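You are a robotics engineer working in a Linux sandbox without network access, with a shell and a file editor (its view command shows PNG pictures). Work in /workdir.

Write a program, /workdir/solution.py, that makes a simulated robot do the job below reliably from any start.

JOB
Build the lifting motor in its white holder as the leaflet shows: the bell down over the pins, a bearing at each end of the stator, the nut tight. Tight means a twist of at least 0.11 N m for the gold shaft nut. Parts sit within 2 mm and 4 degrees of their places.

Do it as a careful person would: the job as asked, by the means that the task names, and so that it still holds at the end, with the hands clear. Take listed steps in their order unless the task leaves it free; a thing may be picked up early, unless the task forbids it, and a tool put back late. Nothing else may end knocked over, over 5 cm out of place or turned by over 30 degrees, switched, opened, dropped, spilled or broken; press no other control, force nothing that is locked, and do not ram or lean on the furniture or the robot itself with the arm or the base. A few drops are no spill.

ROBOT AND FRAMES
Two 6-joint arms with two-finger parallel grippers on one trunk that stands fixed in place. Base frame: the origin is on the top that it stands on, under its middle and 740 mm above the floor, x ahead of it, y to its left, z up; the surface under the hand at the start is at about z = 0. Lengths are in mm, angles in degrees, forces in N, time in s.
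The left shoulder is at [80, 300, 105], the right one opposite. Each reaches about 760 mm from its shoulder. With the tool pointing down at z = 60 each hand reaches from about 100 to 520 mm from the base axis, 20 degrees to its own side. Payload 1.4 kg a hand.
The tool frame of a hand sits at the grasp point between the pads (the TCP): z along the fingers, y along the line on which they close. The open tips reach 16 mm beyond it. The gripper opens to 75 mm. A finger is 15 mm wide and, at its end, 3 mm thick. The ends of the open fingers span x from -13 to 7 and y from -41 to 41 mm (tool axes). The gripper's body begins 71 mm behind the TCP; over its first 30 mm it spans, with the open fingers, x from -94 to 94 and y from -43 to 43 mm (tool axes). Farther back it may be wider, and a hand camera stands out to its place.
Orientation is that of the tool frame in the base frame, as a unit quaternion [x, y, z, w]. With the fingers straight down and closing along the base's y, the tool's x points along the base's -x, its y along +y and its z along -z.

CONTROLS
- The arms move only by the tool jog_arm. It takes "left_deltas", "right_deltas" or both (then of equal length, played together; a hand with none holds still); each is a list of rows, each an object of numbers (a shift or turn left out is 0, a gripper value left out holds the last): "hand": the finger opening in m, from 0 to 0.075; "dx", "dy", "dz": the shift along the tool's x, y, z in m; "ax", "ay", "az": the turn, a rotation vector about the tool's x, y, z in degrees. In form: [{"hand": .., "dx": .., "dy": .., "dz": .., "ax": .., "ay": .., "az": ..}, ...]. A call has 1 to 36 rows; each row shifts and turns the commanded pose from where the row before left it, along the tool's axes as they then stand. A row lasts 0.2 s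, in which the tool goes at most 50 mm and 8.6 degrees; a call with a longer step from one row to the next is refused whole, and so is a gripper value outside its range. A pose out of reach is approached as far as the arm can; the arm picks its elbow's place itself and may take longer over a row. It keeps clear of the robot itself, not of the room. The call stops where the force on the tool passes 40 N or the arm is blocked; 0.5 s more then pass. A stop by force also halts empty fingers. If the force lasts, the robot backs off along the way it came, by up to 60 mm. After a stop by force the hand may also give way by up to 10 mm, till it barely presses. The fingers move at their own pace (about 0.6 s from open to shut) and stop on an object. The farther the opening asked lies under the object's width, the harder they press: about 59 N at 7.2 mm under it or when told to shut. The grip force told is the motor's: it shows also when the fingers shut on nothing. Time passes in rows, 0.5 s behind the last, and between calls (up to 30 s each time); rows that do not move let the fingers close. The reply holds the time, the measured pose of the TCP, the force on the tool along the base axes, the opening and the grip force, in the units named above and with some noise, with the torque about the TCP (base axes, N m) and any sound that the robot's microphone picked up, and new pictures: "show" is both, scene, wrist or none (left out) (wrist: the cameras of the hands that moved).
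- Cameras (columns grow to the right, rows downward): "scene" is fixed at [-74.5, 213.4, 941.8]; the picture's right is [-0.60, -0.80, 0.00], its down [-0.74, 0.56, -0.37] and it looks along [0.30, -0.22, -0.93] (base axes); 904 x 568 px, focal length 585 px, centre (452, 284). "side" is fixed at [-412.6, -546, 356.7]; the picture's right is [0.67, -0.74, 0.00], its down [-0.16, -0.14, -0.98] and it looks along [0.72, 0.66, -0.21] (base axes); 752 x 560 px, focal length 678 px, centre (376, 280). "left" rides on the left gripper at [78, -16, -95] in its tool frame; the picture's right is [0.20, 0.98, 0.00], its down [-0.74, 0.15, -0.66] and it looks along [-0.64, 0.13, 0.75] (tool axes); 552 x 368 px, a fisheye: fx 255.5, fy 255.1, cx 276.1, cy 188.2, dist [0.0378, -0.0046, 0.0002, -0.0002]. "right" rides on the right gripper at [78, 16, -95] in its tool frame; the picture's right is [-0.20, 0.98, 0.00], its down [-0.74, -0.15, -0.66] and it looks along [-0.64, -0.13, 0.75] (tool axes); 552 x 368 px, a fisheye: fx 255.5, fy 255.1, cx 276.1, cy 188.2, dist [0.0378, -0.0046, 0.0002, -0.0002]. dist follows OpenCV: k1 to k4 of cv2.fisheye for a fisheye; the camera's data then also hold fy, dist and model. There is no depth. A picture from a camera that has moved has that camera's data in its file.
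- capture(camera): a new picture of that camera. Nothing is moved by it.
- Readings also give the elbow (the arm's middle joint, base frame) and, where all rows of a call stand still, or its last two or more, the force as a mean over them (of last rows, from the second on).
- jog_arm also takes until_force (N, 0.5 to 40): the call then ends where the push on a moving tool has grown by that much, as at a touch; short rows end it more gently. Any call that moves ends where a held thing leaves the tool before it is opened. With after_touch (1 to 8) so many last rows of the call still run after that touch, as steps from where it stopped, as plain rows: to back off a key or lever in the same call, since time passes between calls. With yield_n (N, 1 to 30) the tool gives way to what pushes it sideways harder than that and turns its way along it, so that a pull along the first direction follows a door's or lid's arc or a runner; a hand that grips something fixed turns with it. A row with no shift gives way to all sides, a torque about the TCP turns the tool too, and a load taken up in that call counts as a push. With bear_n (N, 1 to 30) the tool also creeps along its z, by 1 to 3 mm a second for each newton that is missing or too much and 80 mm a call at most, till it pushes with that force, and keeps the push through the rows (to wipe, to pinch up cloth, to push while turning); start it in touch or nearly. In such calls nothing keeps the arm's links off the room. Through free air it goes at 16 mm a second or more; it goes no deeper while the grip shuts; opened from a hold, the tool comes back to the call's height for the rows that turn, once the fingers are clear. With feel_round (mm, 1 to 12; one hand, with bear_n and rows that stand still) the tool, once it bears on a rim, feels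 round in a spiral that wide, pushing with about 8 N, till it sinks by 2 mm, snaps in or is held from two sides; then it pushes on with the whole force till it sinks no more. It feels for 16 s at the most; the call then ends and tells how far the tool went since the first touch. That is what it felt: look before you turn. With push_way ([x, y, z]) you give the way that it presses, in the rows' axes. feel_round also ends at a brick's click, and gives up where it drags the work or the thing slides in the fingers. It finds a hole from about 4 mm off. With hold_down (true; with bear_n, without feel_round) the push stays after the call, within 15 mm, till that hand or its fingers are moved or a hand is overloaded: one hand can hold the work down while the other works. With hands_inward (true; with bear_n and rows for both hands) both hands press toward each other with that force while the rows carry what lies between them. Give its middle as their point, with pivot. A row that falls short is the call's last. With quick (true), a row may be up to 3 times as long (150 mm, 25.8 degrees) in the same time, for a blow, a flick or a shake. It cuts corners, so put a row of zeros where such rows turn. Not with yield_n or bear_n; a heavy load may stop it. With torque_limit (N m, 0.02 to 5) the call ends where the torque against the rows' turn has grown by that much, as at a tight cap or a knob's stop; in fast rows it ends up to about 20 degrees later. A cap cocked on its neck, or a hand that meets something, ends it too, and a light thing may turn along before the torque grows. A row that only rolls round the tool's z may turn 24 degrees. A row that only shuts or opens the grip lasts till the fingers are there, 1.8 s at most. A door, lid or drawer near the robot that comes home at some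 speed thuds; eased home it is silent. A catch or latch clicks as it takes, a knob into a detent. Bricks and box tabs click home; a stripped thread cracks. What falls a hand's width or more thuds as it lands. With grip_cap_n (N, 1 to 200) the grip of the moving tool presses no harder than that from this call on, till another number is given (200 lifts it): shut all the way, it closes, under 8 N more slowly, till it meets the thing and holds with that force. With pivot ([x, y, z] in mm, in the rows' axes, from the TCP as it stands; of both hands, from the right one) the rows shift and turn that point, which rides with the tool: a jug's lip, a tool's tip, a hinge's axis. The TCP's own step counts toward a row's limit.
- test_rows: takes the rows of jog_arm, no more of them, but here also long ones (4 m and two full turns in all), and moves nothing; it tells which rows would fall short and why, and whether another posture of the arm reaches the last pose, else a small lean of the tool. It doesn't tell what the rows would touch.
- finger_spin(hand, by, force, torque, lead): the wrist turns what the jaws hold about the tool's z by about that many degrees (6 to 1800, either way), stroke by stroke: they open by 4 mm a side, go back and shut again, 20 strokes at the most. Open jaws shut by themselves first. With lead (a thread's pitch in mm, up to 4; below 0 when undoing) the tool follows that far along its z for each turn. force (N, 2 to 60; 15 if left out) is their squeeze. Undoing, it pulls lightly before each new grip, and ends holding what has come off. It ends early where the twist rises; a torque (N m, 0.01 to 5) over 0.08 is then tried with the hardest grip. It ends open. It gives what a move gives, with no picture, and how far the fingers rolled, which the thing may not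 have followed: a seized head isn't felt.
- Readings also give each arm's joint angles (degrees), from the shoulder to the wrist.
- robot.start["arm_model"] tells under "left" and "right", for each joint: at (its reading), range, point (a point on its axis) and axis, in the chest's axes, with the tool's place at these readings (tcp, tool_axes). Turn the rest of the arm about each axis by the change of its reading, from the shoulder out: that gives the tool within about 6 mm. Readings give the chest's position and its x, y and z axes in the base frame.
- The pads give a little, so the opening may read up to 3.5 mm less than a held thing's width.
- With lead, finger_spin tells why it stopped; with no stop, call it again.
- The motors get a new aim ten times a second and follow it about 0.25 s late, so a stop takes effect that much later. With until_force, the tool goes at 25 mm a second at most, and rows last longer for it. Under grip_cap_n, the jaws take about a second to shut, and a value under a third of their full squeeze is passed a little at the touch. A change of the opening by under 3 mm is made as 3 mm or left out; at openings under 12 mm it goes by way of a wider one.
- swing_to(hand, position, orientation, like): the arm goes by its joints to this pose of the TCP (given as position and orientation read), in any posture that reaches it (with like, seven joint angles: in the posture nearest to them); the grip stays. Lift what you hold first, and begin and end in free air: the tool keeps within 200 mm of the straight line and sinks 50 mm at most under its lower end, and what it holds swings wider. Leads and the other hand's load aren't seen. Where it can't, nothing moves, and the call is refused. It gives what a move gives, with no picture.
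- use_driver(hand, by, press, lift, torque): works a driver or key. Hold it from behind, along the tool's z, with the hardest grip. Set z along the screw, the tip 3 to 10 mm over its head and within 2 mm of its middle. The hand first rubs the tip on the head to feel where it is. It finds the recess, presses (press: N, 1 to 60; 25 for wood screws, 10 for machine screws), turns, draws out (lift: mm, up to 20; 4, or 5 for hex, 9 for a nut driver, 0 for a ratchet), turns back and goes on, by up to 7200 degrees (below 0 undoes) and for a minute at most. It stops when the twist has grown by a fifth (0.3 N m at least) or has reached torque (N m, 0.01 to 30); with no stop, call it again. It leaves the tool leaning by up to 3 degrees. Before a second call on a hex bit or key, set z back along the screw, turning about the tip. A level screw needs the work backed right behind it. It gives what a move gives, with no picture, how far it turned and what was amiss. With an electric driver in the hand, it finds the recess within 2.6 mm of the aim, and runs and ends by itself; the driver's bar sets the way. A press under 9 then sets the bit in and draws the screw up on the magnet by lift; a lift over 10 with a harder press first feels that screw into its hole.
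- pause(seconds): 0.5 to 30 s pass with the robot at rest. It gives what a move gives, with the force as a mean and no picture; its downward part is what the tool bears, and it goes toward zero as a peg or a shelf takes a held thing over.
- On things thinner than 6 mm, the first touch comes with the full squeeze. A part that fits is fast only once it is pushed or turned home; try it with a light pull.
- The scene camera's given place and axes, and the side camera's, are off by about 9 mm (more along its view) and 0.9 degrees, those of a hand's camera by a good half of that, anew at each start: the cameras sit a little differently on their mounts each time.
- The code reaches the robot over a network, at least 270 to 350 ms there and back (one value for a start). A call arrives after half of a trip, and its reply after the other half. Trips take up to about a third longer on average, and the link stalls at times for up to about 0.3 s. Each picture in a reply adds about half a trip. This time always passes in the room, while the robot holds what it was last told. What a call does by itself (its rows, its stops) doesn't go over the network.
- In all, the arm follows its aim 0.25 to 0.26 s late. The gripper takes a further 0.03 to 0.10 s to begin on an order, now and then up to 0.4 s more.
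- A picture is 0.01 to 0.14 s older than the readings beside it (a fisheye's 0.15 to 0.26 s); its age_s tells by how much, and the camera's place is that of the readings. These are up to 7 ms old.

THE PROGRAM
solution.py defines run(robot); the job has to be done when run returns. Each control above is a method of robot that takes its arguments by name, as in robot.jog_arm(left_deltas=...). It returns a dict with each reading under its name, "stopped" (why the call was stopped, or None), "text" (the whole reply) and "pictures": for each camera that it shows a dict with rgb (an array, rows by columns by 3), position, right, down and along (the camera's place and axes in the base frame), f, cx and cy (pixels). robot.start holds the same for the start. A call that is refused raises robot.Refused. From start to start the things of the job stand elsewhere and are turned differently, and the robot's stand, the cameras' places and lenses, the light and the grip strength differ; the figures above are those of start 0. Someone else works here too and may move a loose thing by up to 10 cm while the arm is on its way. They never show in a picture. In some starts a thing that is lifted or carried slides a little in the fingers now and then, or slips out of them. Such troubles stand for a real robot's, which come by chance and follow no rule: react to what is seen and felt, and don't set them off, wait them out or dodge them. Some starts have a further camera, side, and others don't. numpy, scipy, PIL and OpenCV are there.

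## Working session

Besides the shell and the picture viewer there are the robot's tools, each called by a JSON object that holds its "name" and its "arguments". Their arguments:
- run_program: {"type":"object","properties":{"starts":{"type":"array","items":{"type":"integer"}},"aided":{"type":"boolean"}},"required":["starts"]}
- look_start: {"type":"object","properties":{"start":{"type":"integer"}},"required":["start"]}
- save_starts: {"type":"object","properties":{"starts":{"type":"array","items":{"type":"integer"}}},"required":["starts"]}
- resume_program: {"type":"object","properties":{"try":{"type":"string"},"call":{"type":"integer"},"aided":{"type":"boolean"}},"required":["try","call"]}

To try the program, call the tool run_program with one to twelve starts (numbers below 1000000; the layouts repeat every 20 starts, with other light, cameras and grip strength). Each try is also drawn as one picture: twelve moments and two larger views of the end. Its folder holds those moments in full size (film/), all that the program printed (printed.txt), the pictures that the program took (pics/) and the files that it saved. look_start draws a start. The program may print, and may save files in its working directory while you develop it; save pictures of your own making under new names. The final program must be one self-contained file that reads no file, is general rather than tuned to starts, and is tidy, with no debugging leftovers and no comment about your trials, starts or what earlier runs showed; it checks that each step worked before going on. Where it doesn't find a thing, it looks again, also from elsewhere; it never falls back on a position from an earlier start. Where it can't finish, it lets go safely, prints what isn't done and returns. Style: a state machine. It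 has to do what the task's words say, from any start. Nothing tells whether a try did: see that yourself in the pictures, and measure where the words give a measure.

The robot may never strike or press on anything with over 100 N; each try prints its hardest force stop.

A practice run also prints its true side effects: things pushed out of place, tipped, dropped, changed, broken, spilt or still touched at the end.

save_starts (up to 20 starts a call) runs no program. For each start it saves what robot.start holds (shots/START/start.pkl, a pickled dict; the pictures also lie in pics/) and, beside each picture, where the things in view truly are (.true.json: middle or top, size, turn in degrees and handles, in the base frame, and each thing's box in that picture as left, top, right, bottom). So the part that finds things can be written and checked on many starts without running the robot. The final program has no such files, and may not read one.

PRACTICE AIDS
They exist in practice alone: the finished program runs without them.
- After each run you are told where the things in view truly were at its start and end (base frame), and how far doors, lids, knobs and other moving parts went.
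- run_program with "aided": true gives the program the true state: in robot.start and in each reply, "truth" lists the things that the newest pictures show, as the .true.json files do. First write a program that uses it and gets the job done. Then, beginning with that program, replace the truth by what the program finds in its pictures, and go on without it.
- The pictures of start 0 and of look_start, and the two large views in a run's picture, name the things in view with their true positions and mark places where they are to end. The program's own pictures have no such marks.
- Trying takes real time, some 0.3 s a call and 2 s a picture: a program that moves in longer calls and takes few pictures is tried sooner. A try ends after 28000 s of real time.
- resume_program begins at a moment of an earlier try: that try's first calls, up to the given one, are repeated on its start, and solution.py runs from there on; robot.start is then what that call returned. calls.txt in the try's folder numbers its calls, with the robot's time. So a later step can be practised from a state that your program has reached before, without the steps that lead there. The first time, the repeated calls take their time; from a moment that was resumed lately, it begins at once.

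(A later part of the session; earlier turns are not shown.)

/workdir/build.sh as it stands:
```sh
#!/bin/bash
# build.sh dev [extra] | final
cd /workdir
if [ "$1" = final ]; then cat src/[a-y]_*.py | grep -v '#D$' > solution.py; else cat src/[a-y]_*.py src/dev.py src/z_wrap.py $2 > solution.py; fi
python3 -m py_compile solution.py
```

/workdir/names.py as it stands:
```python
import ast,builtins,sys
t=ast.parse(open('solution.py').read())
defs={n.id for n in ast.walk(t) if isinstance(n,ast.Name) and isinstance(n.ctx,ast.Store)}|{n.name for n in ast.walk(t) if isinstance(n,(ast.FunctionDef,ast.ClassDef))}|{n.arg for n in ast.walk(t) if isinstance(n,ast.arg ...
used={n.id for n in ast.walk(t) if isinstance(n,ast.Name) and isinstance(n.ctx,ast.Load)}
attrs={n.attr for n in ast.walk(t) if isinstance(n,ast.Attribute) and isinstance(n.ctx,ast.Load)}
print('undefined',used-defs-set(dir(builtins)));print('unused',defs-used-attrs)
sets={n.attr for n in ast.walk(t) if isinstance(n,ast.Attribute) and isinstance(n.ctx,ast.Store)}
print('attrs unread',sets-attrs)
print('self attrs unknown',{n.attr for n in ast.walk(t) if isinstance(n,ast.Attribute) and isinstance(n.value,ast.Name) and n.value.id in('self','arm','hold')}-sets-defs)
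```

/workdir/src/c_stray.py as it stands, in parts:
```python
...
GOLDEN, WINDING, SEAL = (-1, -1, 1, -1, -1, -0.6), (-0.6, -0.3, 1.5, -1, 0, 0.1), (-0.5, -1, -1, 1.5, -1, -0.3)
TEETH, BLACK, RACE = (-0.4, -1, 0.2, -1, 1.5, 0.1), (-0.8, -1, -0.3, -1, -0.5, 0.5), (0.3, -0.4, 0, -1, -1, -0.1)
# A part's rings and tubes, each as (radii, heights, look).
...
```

```bash
cd /workdir && cat src/c_parts.py
```

```text
# ---------------------------------------------------------------- recognising the parts

BRIGHT, BLUE = np.full(3, 1 / 3), np.array([-0.5, -0.5, 1.0])
RED, GOLD = np.array([1.0, -0.5, -0.5]), np.array([0.5, 0.5, -1.3])
PALE = np.array([0.0, 0.5, 0.5])
ROUND, FAR, NEAR = (-174, 174), (100, 260), (-70, 70)


class Kind:
    """A round part: its size, how it is gripped and the circles that show on it.

    A circle is (radius, height over the part's foot, the colour that grows outward across
    it, the arc that shows in degrees from the side that faces the camera).
    """

    def __init__(self, name, radius, opening, coloured, top, tips, circles):
        self.name, self.radius, self.opening = name, radius, opening
        self.coloured, self.top, self.tips, self.circles = coloured, top, tips, circles


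BELL = Kind("bell", radius=29.0, opening=70.0, coloured=4.0, top=24.0, tips=11.0, circles=[
    (29.15, 24.55, -RED, FAR), (28.65, 0.85, -RED, NEAR),
    (26.95, 23.4, RED, ROUND), (25.15, 22.85, PALE, ROUND)])
BEARING = Kind("bearing", radius=11.0, opening=28.0, coloured=7.0, top=7.0, tips=1.5, circles=[
    (9.5, 6.83, -BLUE, ROUND), (5.78, 6.83, BLUE, ROUND)])
STATOR = Kind("stator", radius=22.4, opening=58.0, coloured=17.0, top=31.0, tips=21.0, circles=[
    (22.4, 31.05, BRIGHT, FAR), (23.28, 14.85, -RED, NEAR), (11.1, 30.1, BRIGHT, ROUND)])
NUT = Kind("nut", radius=13.3, opening=37.0, coloured=9.0, top=16.0, tips=6.0, circles=[
    (13.1, 15.6, -GOLD, FAR), (4.1, 16.0, GOLD, ROUND),
    (13.28, 6.9, -GOLD, (35, 85)), (13.28, 6.9, -GOLD, (-85, -35))])
RING = Kind("holder", radius=36.0, opening=0.0, coloured=15.0, top=15.0, tips=0.0, circles=[
    (36.05, 15.03, -BRIGHT, ROUND), (29.2, 13.45, BRIGHT, ROUND)])


class Seen:
    """A part's foot, its axis, and the share of its outline that fits the picture."""

    def __init__(self, kind, foot, axis=UP, quality=0.0):
        self.kind, self.foot, self.axis, self.quality = kind, np.array(foot, float), axis, quality

    def tilt(self):
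        return float(np.degrees(np.arccos(np.clip(self.axis[2], -1, 1))))

    def axes(self):
        return tip_over(self.axis)

    def middle(self):
        return self.foot + self.axis * self.kind.top


def tip_over(axis):
    """The shortest turn that takes the vertical to this axis."""
    return turn(unit(np.cross(UP, axis)) * np.degrees(np.arccos(np.clip(axis[2], -1, 1))))


def circle_samples(radius, z, colour, arc, facing, spacing=1.5, middle=(0, 0)):
    count = int(np.clip(np.radians(arc[1] - arc[0]) * radius / spacing, 8, 40))
    a = np.radians(facing + np.linspace(*arc, count))
    points = np.c_[middle[0] + radius * np.cos(a), middle[1] + radius * np.sin(a), np.full(count, z)]
    return points, np.c_[-np.sin(a), np.cos(a), 0 * a], np.tile(colour, (count, 1))


def outline(view, seen, screws=False):
    """Points, ways and colours of the edges that a part shows to a camera, in its own axes."""
    facing = heading((view.t - seen.foot) @ seen.axes())
    pieces = [circle_samples(*circle, facing) for circle in seen.kind.circles]
    if screws and seen.kind is STATOR:
        first = phase(view, seen, BRIGHT, (16, 17, 18, 19), STATOR.top, 4)[0]
        pieces += [circle_samples(2.6, STATOR.top, -BRIGHT, ROUND, 0, 1.3, 17.5 * toward(first + a))
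                   for a in (0, 90, 180, 270)]
    return [np.concatenate(column) for column in zip(*pieces)]


def phase(view, seen, colour, radii, z, count):
    """Direction and strength of a pattern that repeats count times round a part's axis."""
    a = np.radians(np.arange(0, 360, 3))
    ring = np.concatenate([np.c_[r * np.cos(a), r * np.sin(a), 0 * a + z] for r in radii])
    values = sample(view.colour, view.project(seen.foot + ring @ seen.axes().T)) @ colour
    wave = (values * np.exp(1j * count * np.tile(a, len(radii)))).mean()
    return float(np.degrees(np.angle(wave)) / count), float(abs(wave))


def find_edges(image, pixels, along, colours, reach):
    """Which edge samples show within reach pixels, where they show, and their normals."""
    cut, steps, normal = profiles(image, pixels, along, reach + 0.5, 0.8)
    rise = np.einsum("nsc,nc->ns", cut[:, 2:] - cut[:, :-2], colours)
    offset, height, _ = peaks(rise, steps[1:-1])
    return (height > 0.025) & (np.abs(offset) < reach - 0.3), pixels + normal * offset[:, None], normal


def edge_score(view, pixels, along, colours, blur):
    """How well the picture has these edges; pixels has a leading axis of trial placings."""
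    normal = np.stack([-along[..., 1], along[..., 0]], -1)
    image = cv2.GaussianBlur(view.colour, (0, 0), blur)
    rise = sample(image, pixels + blur * normal) - sample(image, pixels - blur * normal)
    return np.clip((rise * colours).sum(-1), -0.1, 0.2).mean(-1)


def slide_to_edges(view, seen, span, plane=np.eye(3)[:2]):
    """Shifts a part in a plane, by up to span mm, to where its outline fits the picture best."""
    points, ways, colours = outline(view, seen)
    points, ways = points @ seen.axes().T, ways @ seen.axes().T
    foot = seen.foot
    for half, step, blur in ((span, 1.0, 1.5), (1.0, 0.5, 0.8)):
        shifts = np.arange(-np.ceil(half), half + 0.5, step)
        feet = foot + np.stack(np.meshgrid(shifts, shifts), -1).reshape(-1, 2) @ plane
        along = unit(view.project(foot + points + 0.1 * ways) - view.project(foot + points))
        foot = feet[edge_score(view, view.project(feet[:, None] + points), along, colours, blur).argmax()]
    return Seen(seen.kind, foot, seen.axis)


def fit_part(view, seen, play, tilt_play, frame=np.eye(3), about=None, reaches=(3, 2, 1.5)):
    """Fits a part's pose to the picture's edges.

    It is expected as about (else as seen), give or take play mm along the frame's axes and
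    tilt_play degrees round them.
    """
    about = about or seen
    spread = np.r_[np.broadcast_to(play, 3), np.broadcast_to(tilt_play, 3), 0.7]
    start = tip_over(about.axis)

    def pose(x):
        axes = turn(frame @ x[3:6]) @ start
        return about.middle() + frame @ x[:3] - axes[:, 2] * seen.kind.top, axes

    x = np.r_[(seen.middle() - about.middle()) @ frame, np.degrees(np.cross(about.axis, seen.axis)) @ frame, 0]
    for stage, reach in enumerate(reaches):
        foot, axes = pose(x)
        now = Seen(seen.kind, foot, axes[:, 2])
        points, ways, colours = outline(view, now, screws=stage > 0)
        points, ways = (v @ now.axes().T @ axes for v in (points, ways))
        pixels = view.project(foot + points @ axes.T)
        along = unit(view.project(foot + (points + 0.1 * ways) @ axes.T) - pixels)
        found, edges, normal = find_edges(view.colour, pixels, along, colours, reach)
        found &= view.inside(pixels, 3)
        glare = colours[:, 2] * (seen.kind is BEARING)   # shining steel narrows the blue seal

        def offsets(v):
            foot, axes = pose(v)
            return ((view.project(foot + points @ axes.T) - edges) * normal).sum(1) + v[6] * glare

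        def misses(v):
            off = offsets(v)[found]
            return np.r_[np.sign(off) * np.sqrt(np.log1p((off / 0.4) ** 2)) * 0.6, v / spread]

        x = least_squares(misses, x, x_scale=np.minimum(spread, 1), max_nfev=12).x
    foot, axes = pose(x)
    return Seen(seen.kind, foot, axes[:, 2], float((found & (np.abs(offsets(x)) < 0.7)).mean()))


def colour_mask(colour, kind):
    r, g, b = np.moveaxis(colour, -1, 0)
    if kind is BELL:
        return (r > 1.9 * g) & (r > 1.9 * b) & (r > 0.3)
    if kind is BEARING:
        return (b > 1.3 * r) & (b > 1.2 * g) & (b > 0.4)
    if kind is NUT:
        return (b < 0.47 * r) & (b < 0.62 * g) & (g > 0.5 * r) & (r > 0.45)
    return colour.mean(-1) < 0.5


def proposals(view, kind, middle, half, level, count):
    """Places, best first, where a patch of the part's colour and size lies alone."""
    reach = int(kind.radius * 1.7 / 1.5) + 3
    distance = 1.5 * np.hypot(*np.mgrid[-reach:reach + 1, -reach:reach + 1])
    disc, patch = distance < kind.radius, (distance < kind.radius / 2).astype(np.uint8)
    around = (distance > kind.radius * 1.25) & (distance < 1.5 * reach)
    mask = 1.0
    for z in (kind.coloured, kind.top):
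        colour, grid = view.from_above(view.colour, middle, half, 1.5, level + z)
        shows = colour_mask(colour, kind) & view.inside(view.project(grid), 2)
        mask = mask * cv2.morphologyEx(shows.astype(np.uint8), cv2.MORPH_CLOSE, patch)
    score = cv2.filter2D(mask, -1, disc / disc.sum() - 1.3 * around / around.sum()).astype(np.float32)
    best = (score == cv2.dilate(score, np.ones((reach, reach)))) & (score > 0.15)
    places = []
    for place in grid[best][np.argsort(-score[best])]:
        if len(places) < count and all(apart(place, other) > kind.radius for other in places):
            places.append(at_height(place, level))
    return places


def find_parts(view, kind, middle, half, level, count=6):
    """Upright parts of a kind that may stand at this level round a place, best first."""
    found = []
    for place in proposals(view, kind, middle, half, level, count):
        guess = Seen(kind, place)
        starts = guess, slide_to_edges(view, guess, kind.radius / 3.5)
        fits = [fit_part(view, seen, (5, 5, 0.1), 0.3) for seen in starts]
        found.append(max(fits, key=lambda seen: seen.quality))
    return sorted(found, key=lambda seen: -seen.quality)


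def spoke_angle(view, bell):
    """Direction of one of the bell's six spokes, and how clearly they show."""
    return phase(view, bell, RED, (12, 14, 16, 18, 20), 4.0, 6)


class Leaflet:
    """The slanted sheet behind the holder: its drawings aren't parts, and it is in the way."""

    HALF, LENGTH, SLOPE = 210.0, 305.0, 61.0

    def __init__(self, view):
        paper = np.clip((view.colour[..., 2] - 0.9) / 0.4, 0, 1)
        rim = np.array([(0, y, 0) for y in np.linspace(-200, 200, 24)]
                       + [(s, y, 0) for s in np.linspace(10, 200, 9) for y in (-self.HALF, self.HALF)])
        inward = np.where(rim[:, :1] == 0, [1, 0, 0], -np.sign(rim) * [0, 1, 0])
        slant = turn([0, -self.SLOPE, 0])
        best = np.array([190.0, 0.0, 0.0])
        for spans, steps, blur in (((135, 300, 28), (6, 10, 2), 2.5), ((8, 14, 3), (2, 2, 1), 1.0)):
            image = cv2.GaussianBlur(paper, (0, 0), blur)
            xs, ys, yaws = (b + np.arange(-h, h + 0.1, d) for b, h, d in zip(best, spans, steps))
            feet = np.stack(np.meshgrid(xs, ys, [0.0]), -1).reshape(-1, 1, 3)
            scores = []
            for yaw in yaws:
                inner, outer = (view.project(feet + (rim + way * 3 * blur * inward) @ (turn([0, 0, yaw]) @ slant).T)
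                                for way in (1, -1))
                scores.append(((sample(image, inner) - sample(image, outer)) * view.inside(outer)).mean(1))
            k, n = np.unravel_index(np.argmax(scores), np.shape(scores))
            best = np.r_[feet[n, 0, :2], yaws[k]]
        self.foot, self.axes = at_height(best, 0), turn([0, 0, best[2]]) @ slant

    def distance(self, points):
        """How far points lie from the sheet and its prop."""
        local = (points - self.foot) @ self.axes
        return np.linalg.norm(local - np.clip(local, (0, -self.HALF, -150), (self.LENGTH, self.HALF, 0)), axis=-1)

    def hides(self, view, points):
        eye, aim = ((p - self.foot) @ self.axes for p in (view.t, points))
        up, across, _ = (eye + (aim - eye) * eye[2] / (eye[2] - aim[..., 2:])).T
        return (aim[..., 2] < 0) & (eye[2] > 0) & (up > -5) & (up < self.LENGTH + 10) & (abs(across) < self.HALF + 5)


# ---------------------------------------------------------------- the fingers

# A finger's outline in the tool's axes; y counts outward from its pad.
FINGER_EDGE = np.array([[-17.75, 0, 0], [-4.67, 0, 13.82], [5.89, 0, 13.83],
                        [5.89, 2.77, 13.83], [6.12, 4.68, 2.0]])


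def finger_outline(width, side):
    corners = FINGER_EDGE.copy()
    corners[:, 1] = side * (width / 2 + corners[:, 1])
    shares = [np.linspace(0.15, 0.85, 8)] * 2 + [np.array([0.35, 0.5, 0.65]), np.linspace(0.15, 0.85, 8)]
    pieces = [(a + (b - a) * s[:, None], np.tile(side * unit(b - a), (len(s), 1)))
              for a, b, s in zip(corners[:-1], corners[1:], shares)]
    return [np.concatenate(column) for column in zip(*pieces)]


def find_fingers(views, mount, width):
    """The open fingers' edges in a hand camera, from pictures with different backgrounds."""
    view = views[0]
    image = np.mean([v.colour for v in views], 0).astype(np.float32)
    shifts = np.stack(np.meshgrid(*[np.arange(-30.0, 31)] * 2), -1).reshape(-1, 1, 2)
    blurred = cv2.GaussianBlur(image, (0, 0), 1.2) @ BRIGHT.astype(np.float32)
    found = []
    for side in (-1, 1):
        points, ways = finger_outline(width, side)
        pixels = view.lens((points - mount[1]) @ mount[0])
        along = unit(view.lens((points + 0.1 * ways - mount[1]) @ mount[0]) - pixels)
        step = 1.5 * np.stack([-along[:, 1], along[:, 0]], 1)
        fall = sample(blurred, pixels + shifts - step) - sample(blurred, pixels + shifts + step)
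        pixels = pixels + shifts[np.clip(fall, -0.1, 0.4).mean(1).argmax()]
        ok, edges, normal = find_edges(image, pixels, along, np.tile(-BRIGHT, (len(points), 1)), 2.5)
        if ok.mean() < 0.7:
            return None
        found.append((points[ok], edges[ok], normal[ok]))
    return (view.lens, *[np.concatenate(column) for column in zip(*found)])


def finger_misses(fingers, R, t):
    lens, points, edges, normal = fingers
    off = ((lens((points - t) @ R) - edges) * normal).sum(1)
    return np.sign(off) * np.sqrt(np.log1p((off / 0.6) ** 2))
```

```bash
cd /workdir && cat src/d_arm.py
```

```text
# ---------------------------------------------------------------- an arm that calibrates itself

JOINTS = [0, 1, 3, 4, 5, 6]
# Unknowns of an arm: six joint offsets, shift of its foot, turn and shift of its camera.
SPREAD = np.array([0.6, 0.6, 1.0, 3, 2, 2, 20, 20, 4, 0.6, 0.6, 0.6, 5, 5, 7])
# Balls (x, y, z, radius) in the tool's axes round the fingers, the body, the wrist, the camera.
HAND = np.array([(-5, 38, 4, 14), (-5, -38, 4, 14), (-20, 32, -30, 30), (-20, -32, -30, 30),
                 (-45, 0, -75, 74), (-45, 0, -160, 50), (85, 0, -105, 35)], float)


class Arm:
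    def __init__(self, link, side):
        self.link, self.side = link, side
        self.outward = 1 if side == "left" else -1
        start = link.robot.start
        model = start["arm_model"][side]
        chest = np.array(start["chest axes"], float).T
        self.axes = unit(np.array(model["axis"], float)[JOINTS]) @ chest.T
        self.points = np.array(model["point"])[JOINTS] @ chest.T + start["chest position"]
        self.zero = np.array(model["at"])[JOINTS]
        self.limits = np.array(model["range"])[JOINTS]
        self.rest = self.reading()
        camera = View(start["pictures"][side])
        self.mount = self.rest[0].T @ camera.R, self.rest[0].T @ (camera.t - self.rest[1])
        self.errors = np.zeros(len(SPREAD))
        self.looks, self.view = [], camera
        self.finger_views = []
        self.hold = None
        self.rest_error = np.eye(3), np.zeros(3)

    # -- readings and model

    def reading(self):
        last = self.link.last
        return (Rotation.from_quat(last[self.side + "_orientation"]).as_matrix(),
                np.array(last[self.side + "_position"], float))

    def angles(self):
        return np.array(self.link.last[self.side + "_joint angles"])[JOINTS]

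    def width(self):
        return self.link.last[self.side + "_gripper_width"]

    def force(self):
        last = self.link.last
        return np.array(last.get(self.side + "_mean force", last[self.side + "_ft_force"]))

    def twist(self):
        """The torque against a clockwise turn."""
        return self.link.last[self.side + "_ft_torque"][2]

    def foot(self):
        return at_height(self.points[0] - self.link.origin, 0)

    def chain(self, angles):
        """Joint axes, points on them and the tool's pose, as they are read at these angles."""
        R, t, axes, points = np.eye(3), np.zeros(3), [], []
        for axis, point, Q in zip(self.axes, self.points, turn(self.axes * (angles - self.zero)[:, None])):
            axes.append(R @ axis)
            points.append(R @ point + t)
            R, t = R @ Q, t + R @ (point - Q @ point)
        return np.array(axes), np.array(points), (R @ self.rest[0], R @ self.rest[1] + t)

    def solve(self, pose, angles):
        """Joint angles at which the tool is read at this pose, and whether they get there."""
        for _ in range(25):
            axes, points, (R, p) = self.chain(angles)
            miss = np.r_[3 * turn_of(pose[0] @ R.T), pose[1] - p]
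            if np.abs(miss).max() < 0.02:
                return wrap(angles), True
            J = np.vstack([3 * axes.T, np.radians(np.cross(axes, p - points)).T])
            step = np.linalg.solve(J.T @ J + 0.003 * np.eye(6), J.T @ miss)
            angles = angles + step * min(1.0, 20 / np.abs(step).max())
        return angles, False

    def bent(self, pose, axes, points, errors):
        """The true pose, in the work frame, of a pose that is read on this chain."""
        R, p = pose
        for Q, point in zip(turn(axes * errors[:6, None])[::-1], points[::-1]):
            R, p = Q @ R, point + Q @ (p - point)
        return R, p + errors[6:9] - self.link.origin

    def true_mount(self, errors=None):
        errors = self.errors if errors is None else errors
        return self.mount[0] @ turn(errors[9:12]), self.mount[1] + self.mount[0] @ errors[12:]

    def true_pose(self, pose, angles):
        R, p = self.bent(pose, *self.chain(angles)[:2], self.errors)
        return self.rest_error[0] @ R, p + self.rest_error[1]

    def pose(self):
        """Best knowledge of the tool's true pose."""
        return self.true_pose(self.reading(), self.angles())

    def to_read(self, R, p, spare=0.0):
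        """The reading that goes with a true pose; None if it is out of reach."""
        pose, angles = (R, p + self.link.origin), self.angles()
        for _ in range(4):
            angles, reached = self.solve(pose, angles)
            Rt, pt = self.true_pose(pose, angles)
            pose = R @ Rt.T @ pose[0], pose[1] + p - pt
        inside = (angles > self.limits[:, 0] + spare).all() and (angles < self.limits[:, 1] - spare).all()
        return pose if reached and inside else None

    # -- looking

    def look_misses(self, look, errors):
        R, p = self.bent(look["read"], look["axes"], look["points"], errors)
        Rm, pm = self.true_mount(errors)
        return np.r_[turn_of(look["R"] @ (R @ Rm).T), look["t"] - (p + R @ pm)]

    def calibrate(self):
        looks = self.looks[:-12][::3] + self.looks[-12:]

        def misses(errors):
            rows = [look["weight"] @ self.look_misses(look, errors) for look in looks]
            rows += [finger_misses(seen, *self.true_mount(errors)) for seen in self.finger_views]
            return np.concatenate(rows + [errors / SPREAD])

        self.errors = least_squares(misses, self.errors, x_scale=SPREAD, max_nfev=6).x

    def look(self, picture=None):
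        """A picture of the hand's camera with its true pose; the arm's model learns from it."""
        self.view = view = View(picture or self.link.picture(self.side), self.view.mat_colour)
        read = view.R @ self.mount[0].T, self.reading()[1]
        axes, points, _ = self.chain(self.angles())
        Rm, pm = self.true_mount()
        R, p = self.true_pose(read, self.angles())
        view.R, view.t = R @ Rm, p + R @ pm
        information = self.lock(view)
        view.locked = information is not None
        if not view.locked:
            view.R, view.t = R @ Rm, p + R @ pm
            view.tool = R, p
            return view
        slack = np.diag([0.12, 0.12, 0.15, 0.5, 0.5, 0.5]) ** 2
        doubt = np.linalg.inv(information + 1e-4 * np.eye(6))
        look = dict(read=read, axes=axes, points=points, R=view.R, t=view.t,
                    weight=np.linalg.cholesky(np.linalg.inv(slack + doubt)).T)
        if self.looks and np.abs(points - self.looks[-1]["points"]).max() < 12:
            self.looks.pop()
        self.looks.append(look)
        self.calibrate()
        left = doubt @ np.linalg.solve(slack + doubt, self.look_misses(look, self.errors))
        view.R, view.t = turn(-left[:3]) @ view.R, view.t - left[3:]
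        Rm, pm = self.true_mount()
        view.tool = view.R @ Rm.T, view.t - view.R @ Rm.T @ pm
        R, p = self.bent(self.reading(), axes, points, self.errors)
        self.rest_error = view.tool[0] @ R.T, view.tool[1] - p
        return view

    def lock(self, view):
        """Sets the view's pose by the mat; the first few views have to show the holder's ring, too."""
        view.hidden = self.link.leaflet.hides(view, MAT_POINTS)
        if len(self.looks) < 3:
            information = lock_from_holder(view, (70 if not self.looks else 25,) * 2, self.link.rng)
            ring = fit_part(view, Seen(RING, np.zeros(3)), (2, 2, 0.1), 0.1)
            return information if ring.quality > 0.5 and apart(ring.foot, (0, 0)) < 1 else None
        R, t = view.R, view.t
        for searching in (False, True):
            view.R, view.t = R, t
            if searching:
                search_mat(view, at_height(t, 0), (1, 1, 1, 4, 4, 3), self.link.rng)
            count, share, information = lock_on_mat(view)
            log('        lock', searching, count, '%.2f %.1f %.1f' % (share, np.linalg.norm(view.t - t), np.linalg.norm(turn_of(view.R @ R.T))))  #D
            if count > 40 and share > 0.55 and np.linalg.norm(view.t - t) < 15:
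                return information
        return None

    # -- finding a way

    def polar(self, R, p):
        """A pose as reach and bearing from the arm's foot, height, yaw from that bearing, lean."""
        bearing = heading(p - self.foot())
        return np.array([apart(p, self.foot()), bearing, p[2],
                         wrap(yaw_of(R) - bearing), np.degrees(np.arcsin(-R[2, 0]))])

    def from_polar(self, reach, bearing, z, yaw=0.0, lean=0.0):
        return attitude(bearing + yaw, lean), self.foot() + reach * toward(bearing) + z * UP

    def room(self, R, p):
        """The hand's clearance from the leaflet, the trunk and the arm's own foot."""
        centres, radii = p + HAND[:, :3] @ R.T, HAND[:, 3]
        leaflet = self.link.leaflet.distance(centres) if self.link.leaflet else np.inf
        posts = [np.linalg.norm(centres - np.clip(centres, foot, foot + height * UP), axis=1) - 50
                 for foot, height in ((-self.link.origin, 1000), (self.foot(), 160))]
        return np.array([(distance - radii).min() for distance in (leaflet, *posts)])

    def crowding(self, poses):
        return max(np.clip((40, 20, 25) - self.room(*pose), 0, None) ** 2 @ (1.5, 1, 1) for pose in poses) / 100

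    def way(self, end):
        """Poses along the least crowded of several arcs from here to a pose."""
        a, b = self.polar(*self.pose()), self.polar(*end)
        count = int(max(np.linalg.norm(end[1] - self.pose()[1]) / 50, abs(b - a)[3] / 20)) + 1
        arcs = [[self.from_polar(*(a + (b - a) * s - (inward * np.sin(np.pi * s), 0, 0, 0, 0)))
                 for s in np.arange(1, count) / count] + [end] for inward in (0, 30, -40, 60, 90, 120)]
        return min(arcs, key=lambda arc: self.crowding(arc[:-1] or arc))

    def can_reach(self, poses):
        """Whether the hand gets to these poses in turn, with room and joint travel to spare."""
        if any(self.room(*pose)[0] < 5 or self.to_read(*pose, spare=4) is None for pose in poses):
            return False
        R, p = poses[-1]
        around = [(R, p + 6 * toward(angle) - 4 * UP) for angle in (0, 90, 180, 270)]
        rows = self.rows(self.way(poses[0]) + poses[1:] + around, whole=True)
        return "short" not in self.link.call("test_rows", **{self.side + "_deltas": rows})["text"]

    # -- moving

    def rows(self, poses, pace=30.0, whole=False):
        """Rows that take the commanded pose as far as from the present reading through true poses."""
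        rows, start = [], self.reading()
        for pose in poses:
            end = self.to_read(*pose)
            if end is None:
                if pose is poses[-1] and not whole:
                    raise Trouble(f"the {self.side} hand can't reach {np.round(pose[1])}")
                continue
            spin, shift = turn_of(start[0].T @ end[0]), end[1] - start[1]
            n = 1 if whole else int(max(np.linalg.norm(shift) / pace, np.linalg.norm(spin) / 7)) + 1
            rows += [row((start[0] @ turn(spin * i / n)).T @ shift / n, spin / n) for i in range(n)]
            start = end
        return rows

    def jog(self, rows, look=False, **options):
        """Plays rows; with look, it returns a view from where they end."""
        rows = rows + [{}] * 2 * look
        for first in range(0, len(rows), 36):
            last = look and first + 36 >= len(rows)
            reply = self.link.call("jog_arm", **{self.side + "_deltas": rows[first:first + 36]},
                                   **options, **({"show": "wrist"} if last else {}))
            if self.hold and self.hold.lost():
                raise Trouble(f"the {self.hold.kind.name} slipped out of the fingers")
            if reply["stopped"]:
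                if "until_force" in options or ("torque_limit" in options and "torque" in reply["stopped"]):
                    break
                raise Trouble(f"the {self.side} hand was {reply['stopped']}")
        return self.look(reply["pictures"].get(self.side)) if look else reply

    def move(self, R, p, pace=15.0, look=False):
        """Goes straight to a true pose."""
        return self.jog(self.rows([(R, p)], pace), look)

    def travel(self, R, p, look=False):
        return self.jog(self.rows(self.way((R, p))), look)

    def shift(self, vector, pace=4.0, look=False, **options):
        """Moves the commanded pose, whether or not the tool can follow."""
        n = int(np.linalg.norm(vector) / pace) + 1
        return self.jog([row(vector @ self.pose()[0] / n)] * n, look, **options)

    def settle(self, R, p, within=0.6):
        """Works against the joints' friction till the tool rests at a pose."""
        for _ in range(12):
            Rn, pn = self.pose()
            if self.force()[2] > 16:
                raise Trouble(f"the {self.side} hand bears on something")
            miss, spin = p - pn, turn_of(R @ Rn.T)
            if np.hypot(*miss[:2]) < within and abs(miss[2]) < 0.5 + within and np.linalg.norm(spin) < 1:
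                return
            log('        settle', miss, spin, self.angles(), self.force())  #D
            gain = 1.0 if np.linalg.norm(miss) > 6 else 0.7
            self.move(turn(gain * spin) @ Rn, pn + gain * miss)
        if np.linalg.norm(p - self.pose()[1]) > 4:
            raise Trouble(f"the {self.side} hand doesn't get to {np.round(p)}")

    def rise(self, z):
        """Goes straight up to a height."""
        for _ in range(2):
            if self.pose()[1][2] < z - 4:
                self.shift((z + 1 - self.pose()[1][2]) * UP, 6)

    def stir(self, radius):
        """Moves the commanded pose twice round a small level circle."""
        step = np.radians(30) * radius
        self.jog([row(step * toward(angle) @ self.pose()[0]) for angle in range(0, 720, 30)])

    def open(self, width):
        before, width = self.width(), min(width, 75.0)
        if abs(before - width) > 2:
            self.jog([{"hand": width / 1000}])
            if self.width() < width - 5:
                self.jog([{"hand": before / 1000}])
                raise Trouble(f"the {self.side} hand's fingers don't open")

    def lead(self):
        """How far the command may lie beyond a touch for a light push: a long arm is softer."""
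        return float(np.clip(6 * (apart(self.pose()[1], self.foot()) / 400) ** 2, 3.5, 7))


def row(shift, spin=(0, 0, 0)):
    return dict(zip(("dx", "dy", "dz", "ax", "ay", "az"), map(float, (*np.divide(shift, 1000), *spin))))


class Trouble(Exception):
    """A step did not work."""


class Link:
    """The robot, its newest readings, and the work frame's place in the base frame."""

    def __init__(self, robot):
        self.robot, self.last = robot, robot.start
        self.origin, self.leaflet = np.zeros(3), None
        self.rng = np.random.default_rng(0)
        self.calls = 0  #D

    def call(self, name, **arguments):
        self.calls += 1  #D
        try:
            reply = getattr(self.robot, name)(**arguments)
        except self.robot.Refused as refusal:
            raise Trouble(f"{name} was refused: {refusal}") from refusal
        if "left_position" in reply:
            self.last = reply
        return reply

    def picture(self, camera):
        return self.call("capture", camera=camera)["pictures"][camera]
```

```bash
cd /workdir && cat src/a_geom.py src/b_mat.py src/dev.py src/z_wrap.py; cat ly4.py; cat exp_drop.py
```

```text
"""Builds the lifting motor in its holder: bell, bearing, stator, bearing, nut.

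The cutting mat's lines give the true pose of every camera, so each arm calibrates itself
as it looks. Parts are found, followed in the fingers and checked in their seats by fitting
their circles to the pictures. The class Job is the state machine.
"""

from itertools import chain, product

import cv2
import numpy as np
from scipy.optimize import least_squares
from scipy.spatial.transform import Rotation

UP = np.array([0.0, 0.0, 1.0])


# ---------------------------------------------------------------- geometry

def turn(vector):
    """Rotation matrix of a rotation vector in degrees."""
    return Rotation.from_rotvec(np.radians(vector)).as_matrix()


def turn_of(matrix):
    """Rotation vector, in degrees, of a rotation matrix."""
    return np.degrees(Rotation.from_matrix(matrix).as_rotvec())


def attitude(yaw, lean=0.0):
    """Tool axes: fingers down, camera looking toward yaw, fingers leaning that way."""
    return turn([0, 0, yaw]) @ turn([0, -lean, 0]) @ np.diag([-1.0, 1.0, -1.0])


def heading(vector):
    return float(np.degrees(np.arctan2(vector[1], vector[0])))


def yaw_of(R):
    return heading(np.cross(R[:, 1], UP))


def toward(yaw):
    return np.array([np.cos(np.radians(yaw)), np.sin(np.radians(yaw)), 0.0])


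def wrap(angle, period=360.0):
    return (angle + period / 2) % period - period / 2


def unit(v):
    return v / np.maximum(np.linalg.norm(v, axis=-1, keepdims=True), 1e-9)


def at_height(point, z):
    return np.array([point[0], point[1], z], float)


def apart(a, b):
    """Distance in the plane of the table."""
    return float(np.hypot(a[0] - b[0], a[1] - b[1]))


class View:
    """A picture with its lens and its camera's pose (axes R, place t)."""

    def __init__(self, picture, mat_colour=140.0):
        self.rgb = np.asarray(picture["rgb"])
        u, _, v = np.linalg.svd(np.column_stack([picture[k] for k in ("right", "down", "along")]))
        self.R, self.t = u @ v, np.array(picture["position"], float)
        self.focal = np.array([picture["f"], picture.get("fy", picture["f"])])
        self.centre = np.array([picture["cx"] - 0.4, picture["cy"] - 0.15])
        self.dist = picture.get("dist")
        self.grey = np.log(self.rgb.astype(np.float32).mean(2) + 8)
        self.mat_colour, self.colour = mat_colour, (self.rgb / mat_colour).astype(np.float32)
        self.hidden = np.False_     # which of the mat's points are known not to show

    def balance(self, pixels):
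        """Scales the colours so that these pixels, which show the grey mat, come to 1."""
        shades = sample(self.rgb.astype(np.float32), pixels)
        tint = np.median(shades / (shades.mean(1, keepdims=True) + 1e-6), 0)
        self.mat_colour = tint * np.median(shades.mean(1))
        self.colour = (self.rgb / self.mat_colour).astype(np.float32)

    def _bend(self, angle):
        k, a = self.dist, angle * angle
        return 1 + a * (k[0] + a * (k[1] + a * (k[2] + a * k[3])))

    def lens(self, x):
        """Pixels of points given in the camera's axes."""
        if self.dist is None:
            return x[..., :2] / np.maximum(x[..., 2:], 1e-3) * self.focal + self.centre
        r = np.hypot(x[..., 0], x[..., 1]) + 1e-12
        angle = np.arctan2(r, x[..., 2])
        return x[..., :2] * (angle * self._bend(angle) / r)[..., None] * self.focal + self.centre

    def project(self, points):
        return self.lens((np.asarray(points, float) - self.t) @ self.R)

    def rays(self, pixels):
        x = (np.asarray(pixels, float) - self.centre) / self.focal
        if self.dist is None:
            return unit(np.concatenate([x, np.ones_like(x[..., :1])], -1)) @ self.R.T
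        angle = r = np.linalg.norm(x, axis=-1, keepdims=True) + 1e-12
        for _ in range(6):
            angle = r / self._bend(angle)
        return np.concatenate([x * np.sin(angle) / r, np.cos(angle)], -1) @ self.R.T

    def hit(self, pixels, z):
        """Where the rays of these pixels meet the level z."""
        rays = self.rays(pixels)
        return self.t + rays * (z - self.t[2]) / np.minimum(rays[..., 2:], -1e-3)

    def inside(self, pixels, margin=5):
        height, width = self.rgb.shape[:2]
        u, v = pixels[..., 0], pixels[..., 1]
        ok = (u > margin) & (u < width - 1 - margin) & (v > margin) & (v < height - 1 - margin)
        if self.dist is not None:
            ok &= np.linalg.norm(pixels - self.centre, axis=-1) < 0.51 * width - margin
        return ok

    def from_above(self, image, middle, half, step, z):
        """The level z as a map; rows run along x and columns along y."""
        xs, ys = (m + np.arange(-h, h + step / 2, step) for m, h in zip(middle, half))
        grid = np.stack(np.broadcast_arrays(xs[:, None], ys[None, :], float(z)), -1)
        return sample(image, self.project(grid)), grid


def sample(image, pixels, kind=cv2.INTER_LINEAR):
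    """The image's values at pixels of any array shape."""
    flat = pixels.reshape(-1, 2).astype(np.float32)
    padded = np.resize(flat, (-(-len(flat) // 1024), 1024, 2))
    out = cv2.remap(image, padded, None, kind, borderMode=cv2.BORDER_REPLICATE)
    return out.reshape((-1,) + image.shape[2:])[:len(flat)].reshape(pixels.shape[:-1] + image.shape[2:])


def profiles(image, pixels, along, reach, half):
    """Cuts across a curve in half-pixel steps, each averaged along the curve."""
    normal = np.stack([-along[:, 1], along[:, 0]], 1)
    steps = np.arange(-reach, reach + 0.01, 0.5)
    slide = np.linspace(-1, 1, 5)[None, :, None] * (along * np.reshape(half, (-1, 1)))[:, None]
    grid = (pixels[:, None] + normal[:, None] * steps[None, :, None])[:, :, None] + slide[:, None]
    return sample(image, grid, cv2.INTER_CUBIC).mean(2), steps, normal


def peaks(response, steps):
    """Place, height and index of each row's highest response."""
    k = np.clip(response.argmax(1), 1, response.shape[1] - 2)
    a, b, c = (response[np.arange(len(k)), k + d] for d in (-1, 0, 1))
    return steps[k] + 0.5 * np.clip(0.5 * (a - c) / np.minimum(a - 2 * b + c, -1e-9), -1, 1), b, k


# ---------------------------------------------------------------- the mat as a ruler
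# All places are in the work frame: origin on the table under the holder's middle, axes
# along the mat's lines.

MAT_X = np.array([-54.7, -25, 25, 75, 125, 174.8]) - 0.3
MAT_Y = np.r_[-254.7, -235:316:50] - 1.4
PLATE_HALF, PLATE_TOP = 45.0, 8.0


def mat_lines():
    rows = [(x, y, 0, 0, 1, 0) for x in MAT_X for y in range(-250, 311, 10)]
    rows += [(x, y, 0, 1, 0, 0) for y in MAT_Y for x in range(-50, 171, 10)]
    rows = np.array([r for r in rows if max(abs(r[0]), abs(r[1])) > PLATE_HALF + 5], float)
    return rows[:, :3], rows[:, 3:]


MAT_POINTS, MAT_WAYS = mat_lines()
SQUARE = np.array([turn([0, 0, a]) @ (1, s, 0) for a in (0, 90, 180, 270) for s in np.linspace(-0.9, 0.9, 10)])


def find_lines(view, reach):
    """Points of the mat's lines and where they show, within reach pixels of where expected."""
    pixels = view.project(MAT_POINTS)
    near = np.linalg.norm(MAT_POINTS - view.t, axis=1) < 1.9 * view.focal[0]
    keep = view.inside(pixels) & (near | (view.dist is None)) & ~view.hidden
    points, pixels = MAT_POINTS[keep], pixels[keep]
    if len(points) < 10:
        return points[:0], pixels[:0], pixels[:0]
    along = view.project(points + MAT_WAYS[keep]) - pixels
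    half = np.clip(5 * np.linalg.norm(along, axis=1), 2, 9)
    cut, steps, normal = profiles(view.grey, pixels, unit(along), reach + 3, half)
    left, middle, right = cut[:, :-10], cut[:, 5:-5], cut[:, 10:]
    offset, height, k = peaks(middle - (left + right) / 2, steps[5:-5])
    each = np.arange(len(k))
    good = ((height > 0.012) & (np.abs(left - right)[each, k] < 1.2 * height + 0.01)
            & (np.abs(offset) < reach) & (middle[each, k] > np.log(45)))
    return points[good], (pixels + normal * offset[:, None])[good], normal[good]


def lock_on_mat(view, reaches=(8, 4, 2, 2)):
    """Moves the view's pose onto the mat's lines.

    Returns the count and the share of line points that fit, and the pose's information
    matrix (turn about the work axes in degrees, then shift in mm).
    """
    R0, t0, x = view.R, view.t, np.zeros(6)
    loose = np.array([3.0, 3.0, 3.0, 15.0, 15.0, 15.0])
    for reach in reaches:
        points, seen, normal = find_lines(view, reach)
        if len(points) < 20:
            view.R, view.t = R0, t0
            return 0, 0.0, np.zeros((6, 6))

        def misses(v):
            view.R, view.t = turn(v[:3]) @ R0, t0 + v[3:]
            return np.r_[((view.project(points) - seen) * normal).sum(1), 0.2 * v / loose]

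        fit = least_squares(misses, x, loss="cauchy", f_scale=max(0.2, reach / 8), max_nfev=20)
        x = fit.x
        errors = misses(x)[:-6]
    fits = np.abs(errors) < 0.5
    if fits.sum() > 20:
        view.balance(seen[fits] + 3 * normal[fits])
    return int(fits.sum()), float(fits.mean()), fit.jac[:-6].T @ fit.jac[:-6] / 0.3 ** 2


def search_mat(view, pivot, spread, rng):
    """Rough random search for the pose at which the mat's lines lie on bright ridges and
    the holder's plate on a white square."""
    grey = cv2.GaussianBlur(view.grey, (0, 0), 0.8)
    ridges = np.clip(grey - cv2.morphologyEx(grey, cv2.MORPH_OPEN, np.ones((5, 5))), 0, 0.08) * (grey > np.log(45))
    white = np.log(view.rgb.min(2).astype(np.float32) + 30)
    pixel = np.linalg.norm(view.t) / view.focal[0]
    mean, spread = np.zeros(6), np.array(spread, float)
    for blur in (5, 4, 3, 2.5, 2, 1.5, 1.2, 1):
        tries = np.vstack([mean, mean + rng.normal(size=(400, 6)) * spread])
        Q = turn(tries[:, :3])
        places = pivot + Q @ (view.t - pivot) + tries[:, 3:]

        def shown(image, points):
            pixels = view.lens((points[None] - places[:, None]) @ (Q @ view.R))
            return sample(image, pixels) * view.inside(pixels)

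        lines = cv2.GaussianBlur(ridges, (0, 0), blur) - cv2.GaussianBlur(ridges, (0, 0), 3 * blur)
        plate = cv2.GaussianBlur(white, (0, 0), blur / 1.5)
        inner, outer = (shown(plate, SQUARE * (PLATE_HALF + way * blur * pixel) + PLATE_TOP * UP) for way in (-1, 1))
        score = (shown(lines, MAT_POINTS) * ~view.hidden).sum(1) + 0.2 * np.clip(inner - outer, 0, 0.4).sum(1)
        order = np.argsort(-score)
        mean, spread = tries[order[:8]].mean(0), 0.7 * tries[order[:20]].std(0) + 0.25 * spread
    Q = turn(mean[:3])
    view.R, view.t = Q @ view.R, pivot + Q @ (view.t - pivot) + mean[3:]


def find_holder(view, middle, half):
    """Place and match of the white square on the darker mat, in the view's present frame."""
    white = view.rgb.min(2).astype(np.float32)
    top, grid = view.from_above(white, middle, (half[0] + 60, half[1] + 60), 2, PLATE_TOP)
    top = np.log(cv2.GaussianBlur(top, (0, 0), 1) + 30)

    def shifted(offset):
        return np.roll(top, -np.round(offset[:2] / 2).astype(int), (0, 1))

    steps = [shifted((PLATE_HALF - 6) * side) - shifted((PLATE_HALF + 6) * side) for side in SQUARE]
    match = cv2.GaussianBlur(np.clip(np.divide(steps, 0.35), -0.6, 1).mean(0), (0, 0), 1.5)[30:-30, 30:-30]
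    return at_height(grid[30:-30, 30:-30].reshape(-1, 3)[match.argmax()], 0), float(match.max())


def lock_from_holder(view, half, rng):
    """Finds the holder near the work frame's origin, then the mat round it."""
    place, match = find_holder(view, (0, 0), half)
    if match < 0.45:
        return None
    R0, t0, best = view.R, view.t - place, None
    spread = np.array((2.5, 2.5, 2.5, 2.5, 2.5, 6) if view.dist is not None else (1, 1, 1, 2, 2, 12))
    for widening in (1, 1.3, 1.6) * 2:
        view.R, view.t = R0, t0
        search_mat(view, PLATE_TOP * UP, widening * spread, rng)
        count, share, information = lock_on_mat(view)
        if best is None or count > best[0]:
            best = count, share, information, view.R, view.t
        if share > 0.75:
            break
    view.R, view.t = best[3:]
    on_holder = apart(find_holder(view, (0, 0), (20, 20))[0], (0, 0)) < 8
    return best[2] if best[0] > 80 and best[1] > 0.5 and on_holder else None


# ---- development only
import pickle, os, sys, time, traceback
np.set_printoptions(precision=2, suppress=True, linewidth=200)
LOG = open('log.txt', 'w', buffering=1) if os.path.exists('.link') else sys.stdout
KEEP = []
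def log(*a): print(*a, file=LOG)
def keep(tag, arm, view, **k):
    KEEP.append(dict(tag=tag, side=arm.side if arm else None, view=dict(view.__dict__, grey=None, colour=None), last={a: b for a, b in arm.link.last.items() if a not in ('pictures', 'text')} if arm else None,
                     origin=arm.link.origin if arm else None, mount=arm.true_mount() if arm else None, nominal=arm.mount if arm else None, **k))
def dump(): pickle.dump(KEEP, open('keep.pkl', 'wb'))
def truth(link, name):
    T = [t for t in link.robot.start['truth'] if t['name'] == name]
    return [np.array(t['centre']) - true_origin(link.robot.start['truth']) for t in T]
def true_origin(T):
    for t in T:
        if t['name'] == 'spring clamp': return np.array([t['centre'][0] - 297, t['centre'][1] - 499, 0])
        if t['name'] == 'silver thumb nut': return np.array([t['centre'][0] + 30, t['centre'][1] + 535, 0])


_run = run
def run(robot):
    try: _run(robot)
    except Exception: traceback.print_exc(); log(traceback.format_exc())
    dump()
from load import *
K=kept('027_start44',['lying'])[:3];V=[k['view'] for k in K]
ims=[]
for v in V:
    m=v.project([0,-5,52.]);ims.append(zoom(v,m,45,3.5))
pal=np.array([[128,128,128],[255,0,0],[255,200,0],[0,0,255],[0,255,0],[0,0,0]],np.uint8)
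for v in V:
    m=v.project([0,-5,52.]);ims.append(zoom(v,m,45,3.5,img=pal[hues(cv2.GaussianBlur(v.colour,(0,0),.7),BEARING)]))
save('m.png',tile(ims,3))
for s in range(5):
    p=fit_stray(V,BEARING,np.array([-.4,2.5,0]),50,np.random.default_rng(s));print(p.foot+p.axis*3.5,p.tilt(),heading(p.axis),p.quality)

# experiment: parts fall from the fingers near the holder
DROP_STEPS, LAST, OFFSETS = (0, 2), 3, [0, 6, 12, 16, 20, 25, 30, 40]
_carry = Job.carry
DROPPED = set()
def carry(self):
    if self.done not in DROP_STEPS or self.done in DROPPED: return _carry(self)
    DROPPED.add(self.done)
    rng = np.random.default_rng(int(self.link.robot.start['pictures']['scene']['rgb'].sum()) + self.done)
    off = rng.choice(OFFSETS) * toward(rng.uniform(0, 360))
    axis = self.axis; self.axis = axis + off
    try: _carry(self)
    finally: self.axis = axis
    arm = self.arm; log('INJECT', arm.hold.kind.name, off, arm.hold.part().foot)
    w = arm.width(); hold, arm.hold = arm.hold, None
    arm.jog([{"hand": (w + 9) / 1000}, {}, {}]); arm.hold = hold
    keep('drop', arm, arm.look())
    arm.jog([{"hand": (w - 12) / 1000}])
Job.carry = carry
_check = Job.check
def check(self):
    s = _check(self)
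    return self.clear if self.done == LAST else s
Job.check = check
```

```bash
cd /workdir && cat load.py edit.py && sed -i 's/(0.3, -0.4, 0, -1, -1, -0.1)/(0.15, -0.4, 0, -1, -1, -0.1)/' src/c_stray.py && ./build.sh dev && python3 names.py && OMP_NUM_THREADS=1 python3 ly4.py
```

```text
import glob
for _f in sorted(glob.glob('/workdir/src/[a-y]_*.py'))+['/workdir/src/dev.py']:
    exec(compile(open(_f).read(),_f,'exec'))
import json
def save(n,a): cv2.imwrite('/workdir/pics/'+n,np.ascontiguousarray(a[...,::-1]) if a.ndim==3 else a)
def kept(run,tags=None):
    K=pickle.load(open(glob.glob(f'/workdir/runs/{run}/keep.pkl')[0],'rb'))
    if tags: K=[k for k in K if k['tag'] in tags]
    for k in K:
        v=View.__new__(View);v.__dict__.update(k['view']);v.grey=np.log(v.rgb.astype(np.float32).mean(2)+8);k['view']=v
        v.colour=(v.rgb/140).astype(np.float32)
        if run.startswith('004') and k['tag']!='scene': v.t=v.t-[.3,1.4,0];v.tool=(v.tool[0],v.tool[1]-[.3,1.4,0])
        R,t=v.R,v.t;lock_on_mat(v,(2,));v.R,v.t=R,t
    return K
def tile(ims,cols):
    h=max(i.shape[0] for i in ims);w=max(i.shape[1] for i in ims);W=np.zeros((h*((len(ims)+cols-1)//cols),w*cols,3),np.uint8)
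    for k,i in enumerate(ims):
        if i.ndim==2: i=np.dstack([i]*3)
        W[(k//cols)*h:(k//cols)*h+i.shape[0],(k%cols)*w:(k%cols)*w+i.shape[1]]=i
    return W
def zoom(v,mid,half,sc,curves=(),label=None,gamma=1,img=None):
    u0,v0=mid[0]-half,mid[1]-half;M=np.array([[sc,0,-u0*sc],[0,sc,-v0*sc]],float)
    a=cv2.warpAffine(v.rgb if img is None else img,M,(int(2*half*sc),)*2,flags=cv2.INTER_CUBIC)
    if gamma!=1: a=(255*(a/255.)**gamma).astype(np.uint8)
    cols=[(0,255,0),(0,255,255),(255,0,255),(255,255,0),(255,255,255)]
    for i,c in enumerate(curves):
        for p in (np.reshape(c,(-1,2))-[u0,v0])*sc: cv2.circle(a,(int(p[0]*16),int(p[1]*16)),12,cols[i%5],-1,cv2.LINE_AA,4)
    if label: cv2.putText(a,str(label),(3,14),0,.5,(255,255,0),1,cv2.LINE_AA)
    return a
def circ(c,r,n=40,R=np.eye(3)):
    a=np.linspace(0,2*np.pi,n,endpoint=False);return np.asarray(c,float)+np.c_[r*np.cos(a),r*np.sin(a),0*a]@R.T
def scenes():
    out=[]
    for d,T,p in pickle.load(open('/workdir/scenes.pkl','rb')):
        v=View.__new__(View);v.__dict__.update(d);out.append((v,T,p))
    return out
def pic(f):
    d=json.load(open(f[:-4]+'.json'));d['rgb']=cv2.imread(f)[...,::-1].copy();return d
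def calib_sets(pattern):
    for d in sorted(glob.glob('/workdir/runs/'+pattern)):
        sc=sorted(glob.glob(d+'/pics/*scene.png'))
        if len(sc)<3: continue
        v=View(pic(sc[1]));o,_=find_holder(v,(250,0),(150,250));n=int(sc[2].split('/')[-1][:3])
        for side in ('left','right'):
            for f in sorted(glob.glob(d+f'/pics/*{side}.png'))[1:6]:
                if int(f.split('/')[-1][:3])<n: yield d.split('/')[-1],f,o
_L={}
def leaflet_of(run):
    if run not in _L:
        v=View(pic(sorted(glob.glob(f'/workdir/runs/{run}/pics/*scene.png'))[1]));o,_=find_holder(v,(250,0),(150,250));v.t=v.t-o
        assert lock_from_holder(v,(10,10),np.random.default_rng(0)) is not None
        _L[run]=Leaflet(v)
    return _L[run]
View.hidden=np.False_
class FakeRobot:
    def __init__(s,n): s.start=pickle.load(open(f'/workdir/shots/{n}/start.pkl','rb'))
def fake_arm(n,k):
    L=Link(FakeRobot(n));a=Arm(L,k['side']);L.last=k['last'];L.origin=k['origin'];return a
def sub(f, a, b, n=1):
    s=open(f).read()
    assert s.count(a)>=1, (f,a)
    open(f,'w').write(s.replace(a,b) if n==0 else s.replace(a,b,n))
def between(f, a, b, new):
    s=open(f).read();i=s.index(a);j=s.index(b,i) if b else len(s)
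    open(f,'w').write(s[:i]+new+s[j:])
undefined set()
unused {None, 'time', '__init__', '_', 'truth'}
attrs unread set()
self attrs unknown set()
[ 1.63  6.4  53.46] 57.95061831426661 95.55314434429057 0.5128308261604054
[ 1.23  7.46 53.89] 53.7813674838571 99.64023282336487 0.44875482286916873
[16.62 -5.25 20.27] 50.39623314049649 104.65726633459947 0.25006690574318907
[ 27.29 -13.41   9.53] 75.32589198258556 135.07460881647316 0.25335937499999994
[ 0.2   8.91 57.79] 52.70815223738311 99.72362341624682 0.4142211379780441
```

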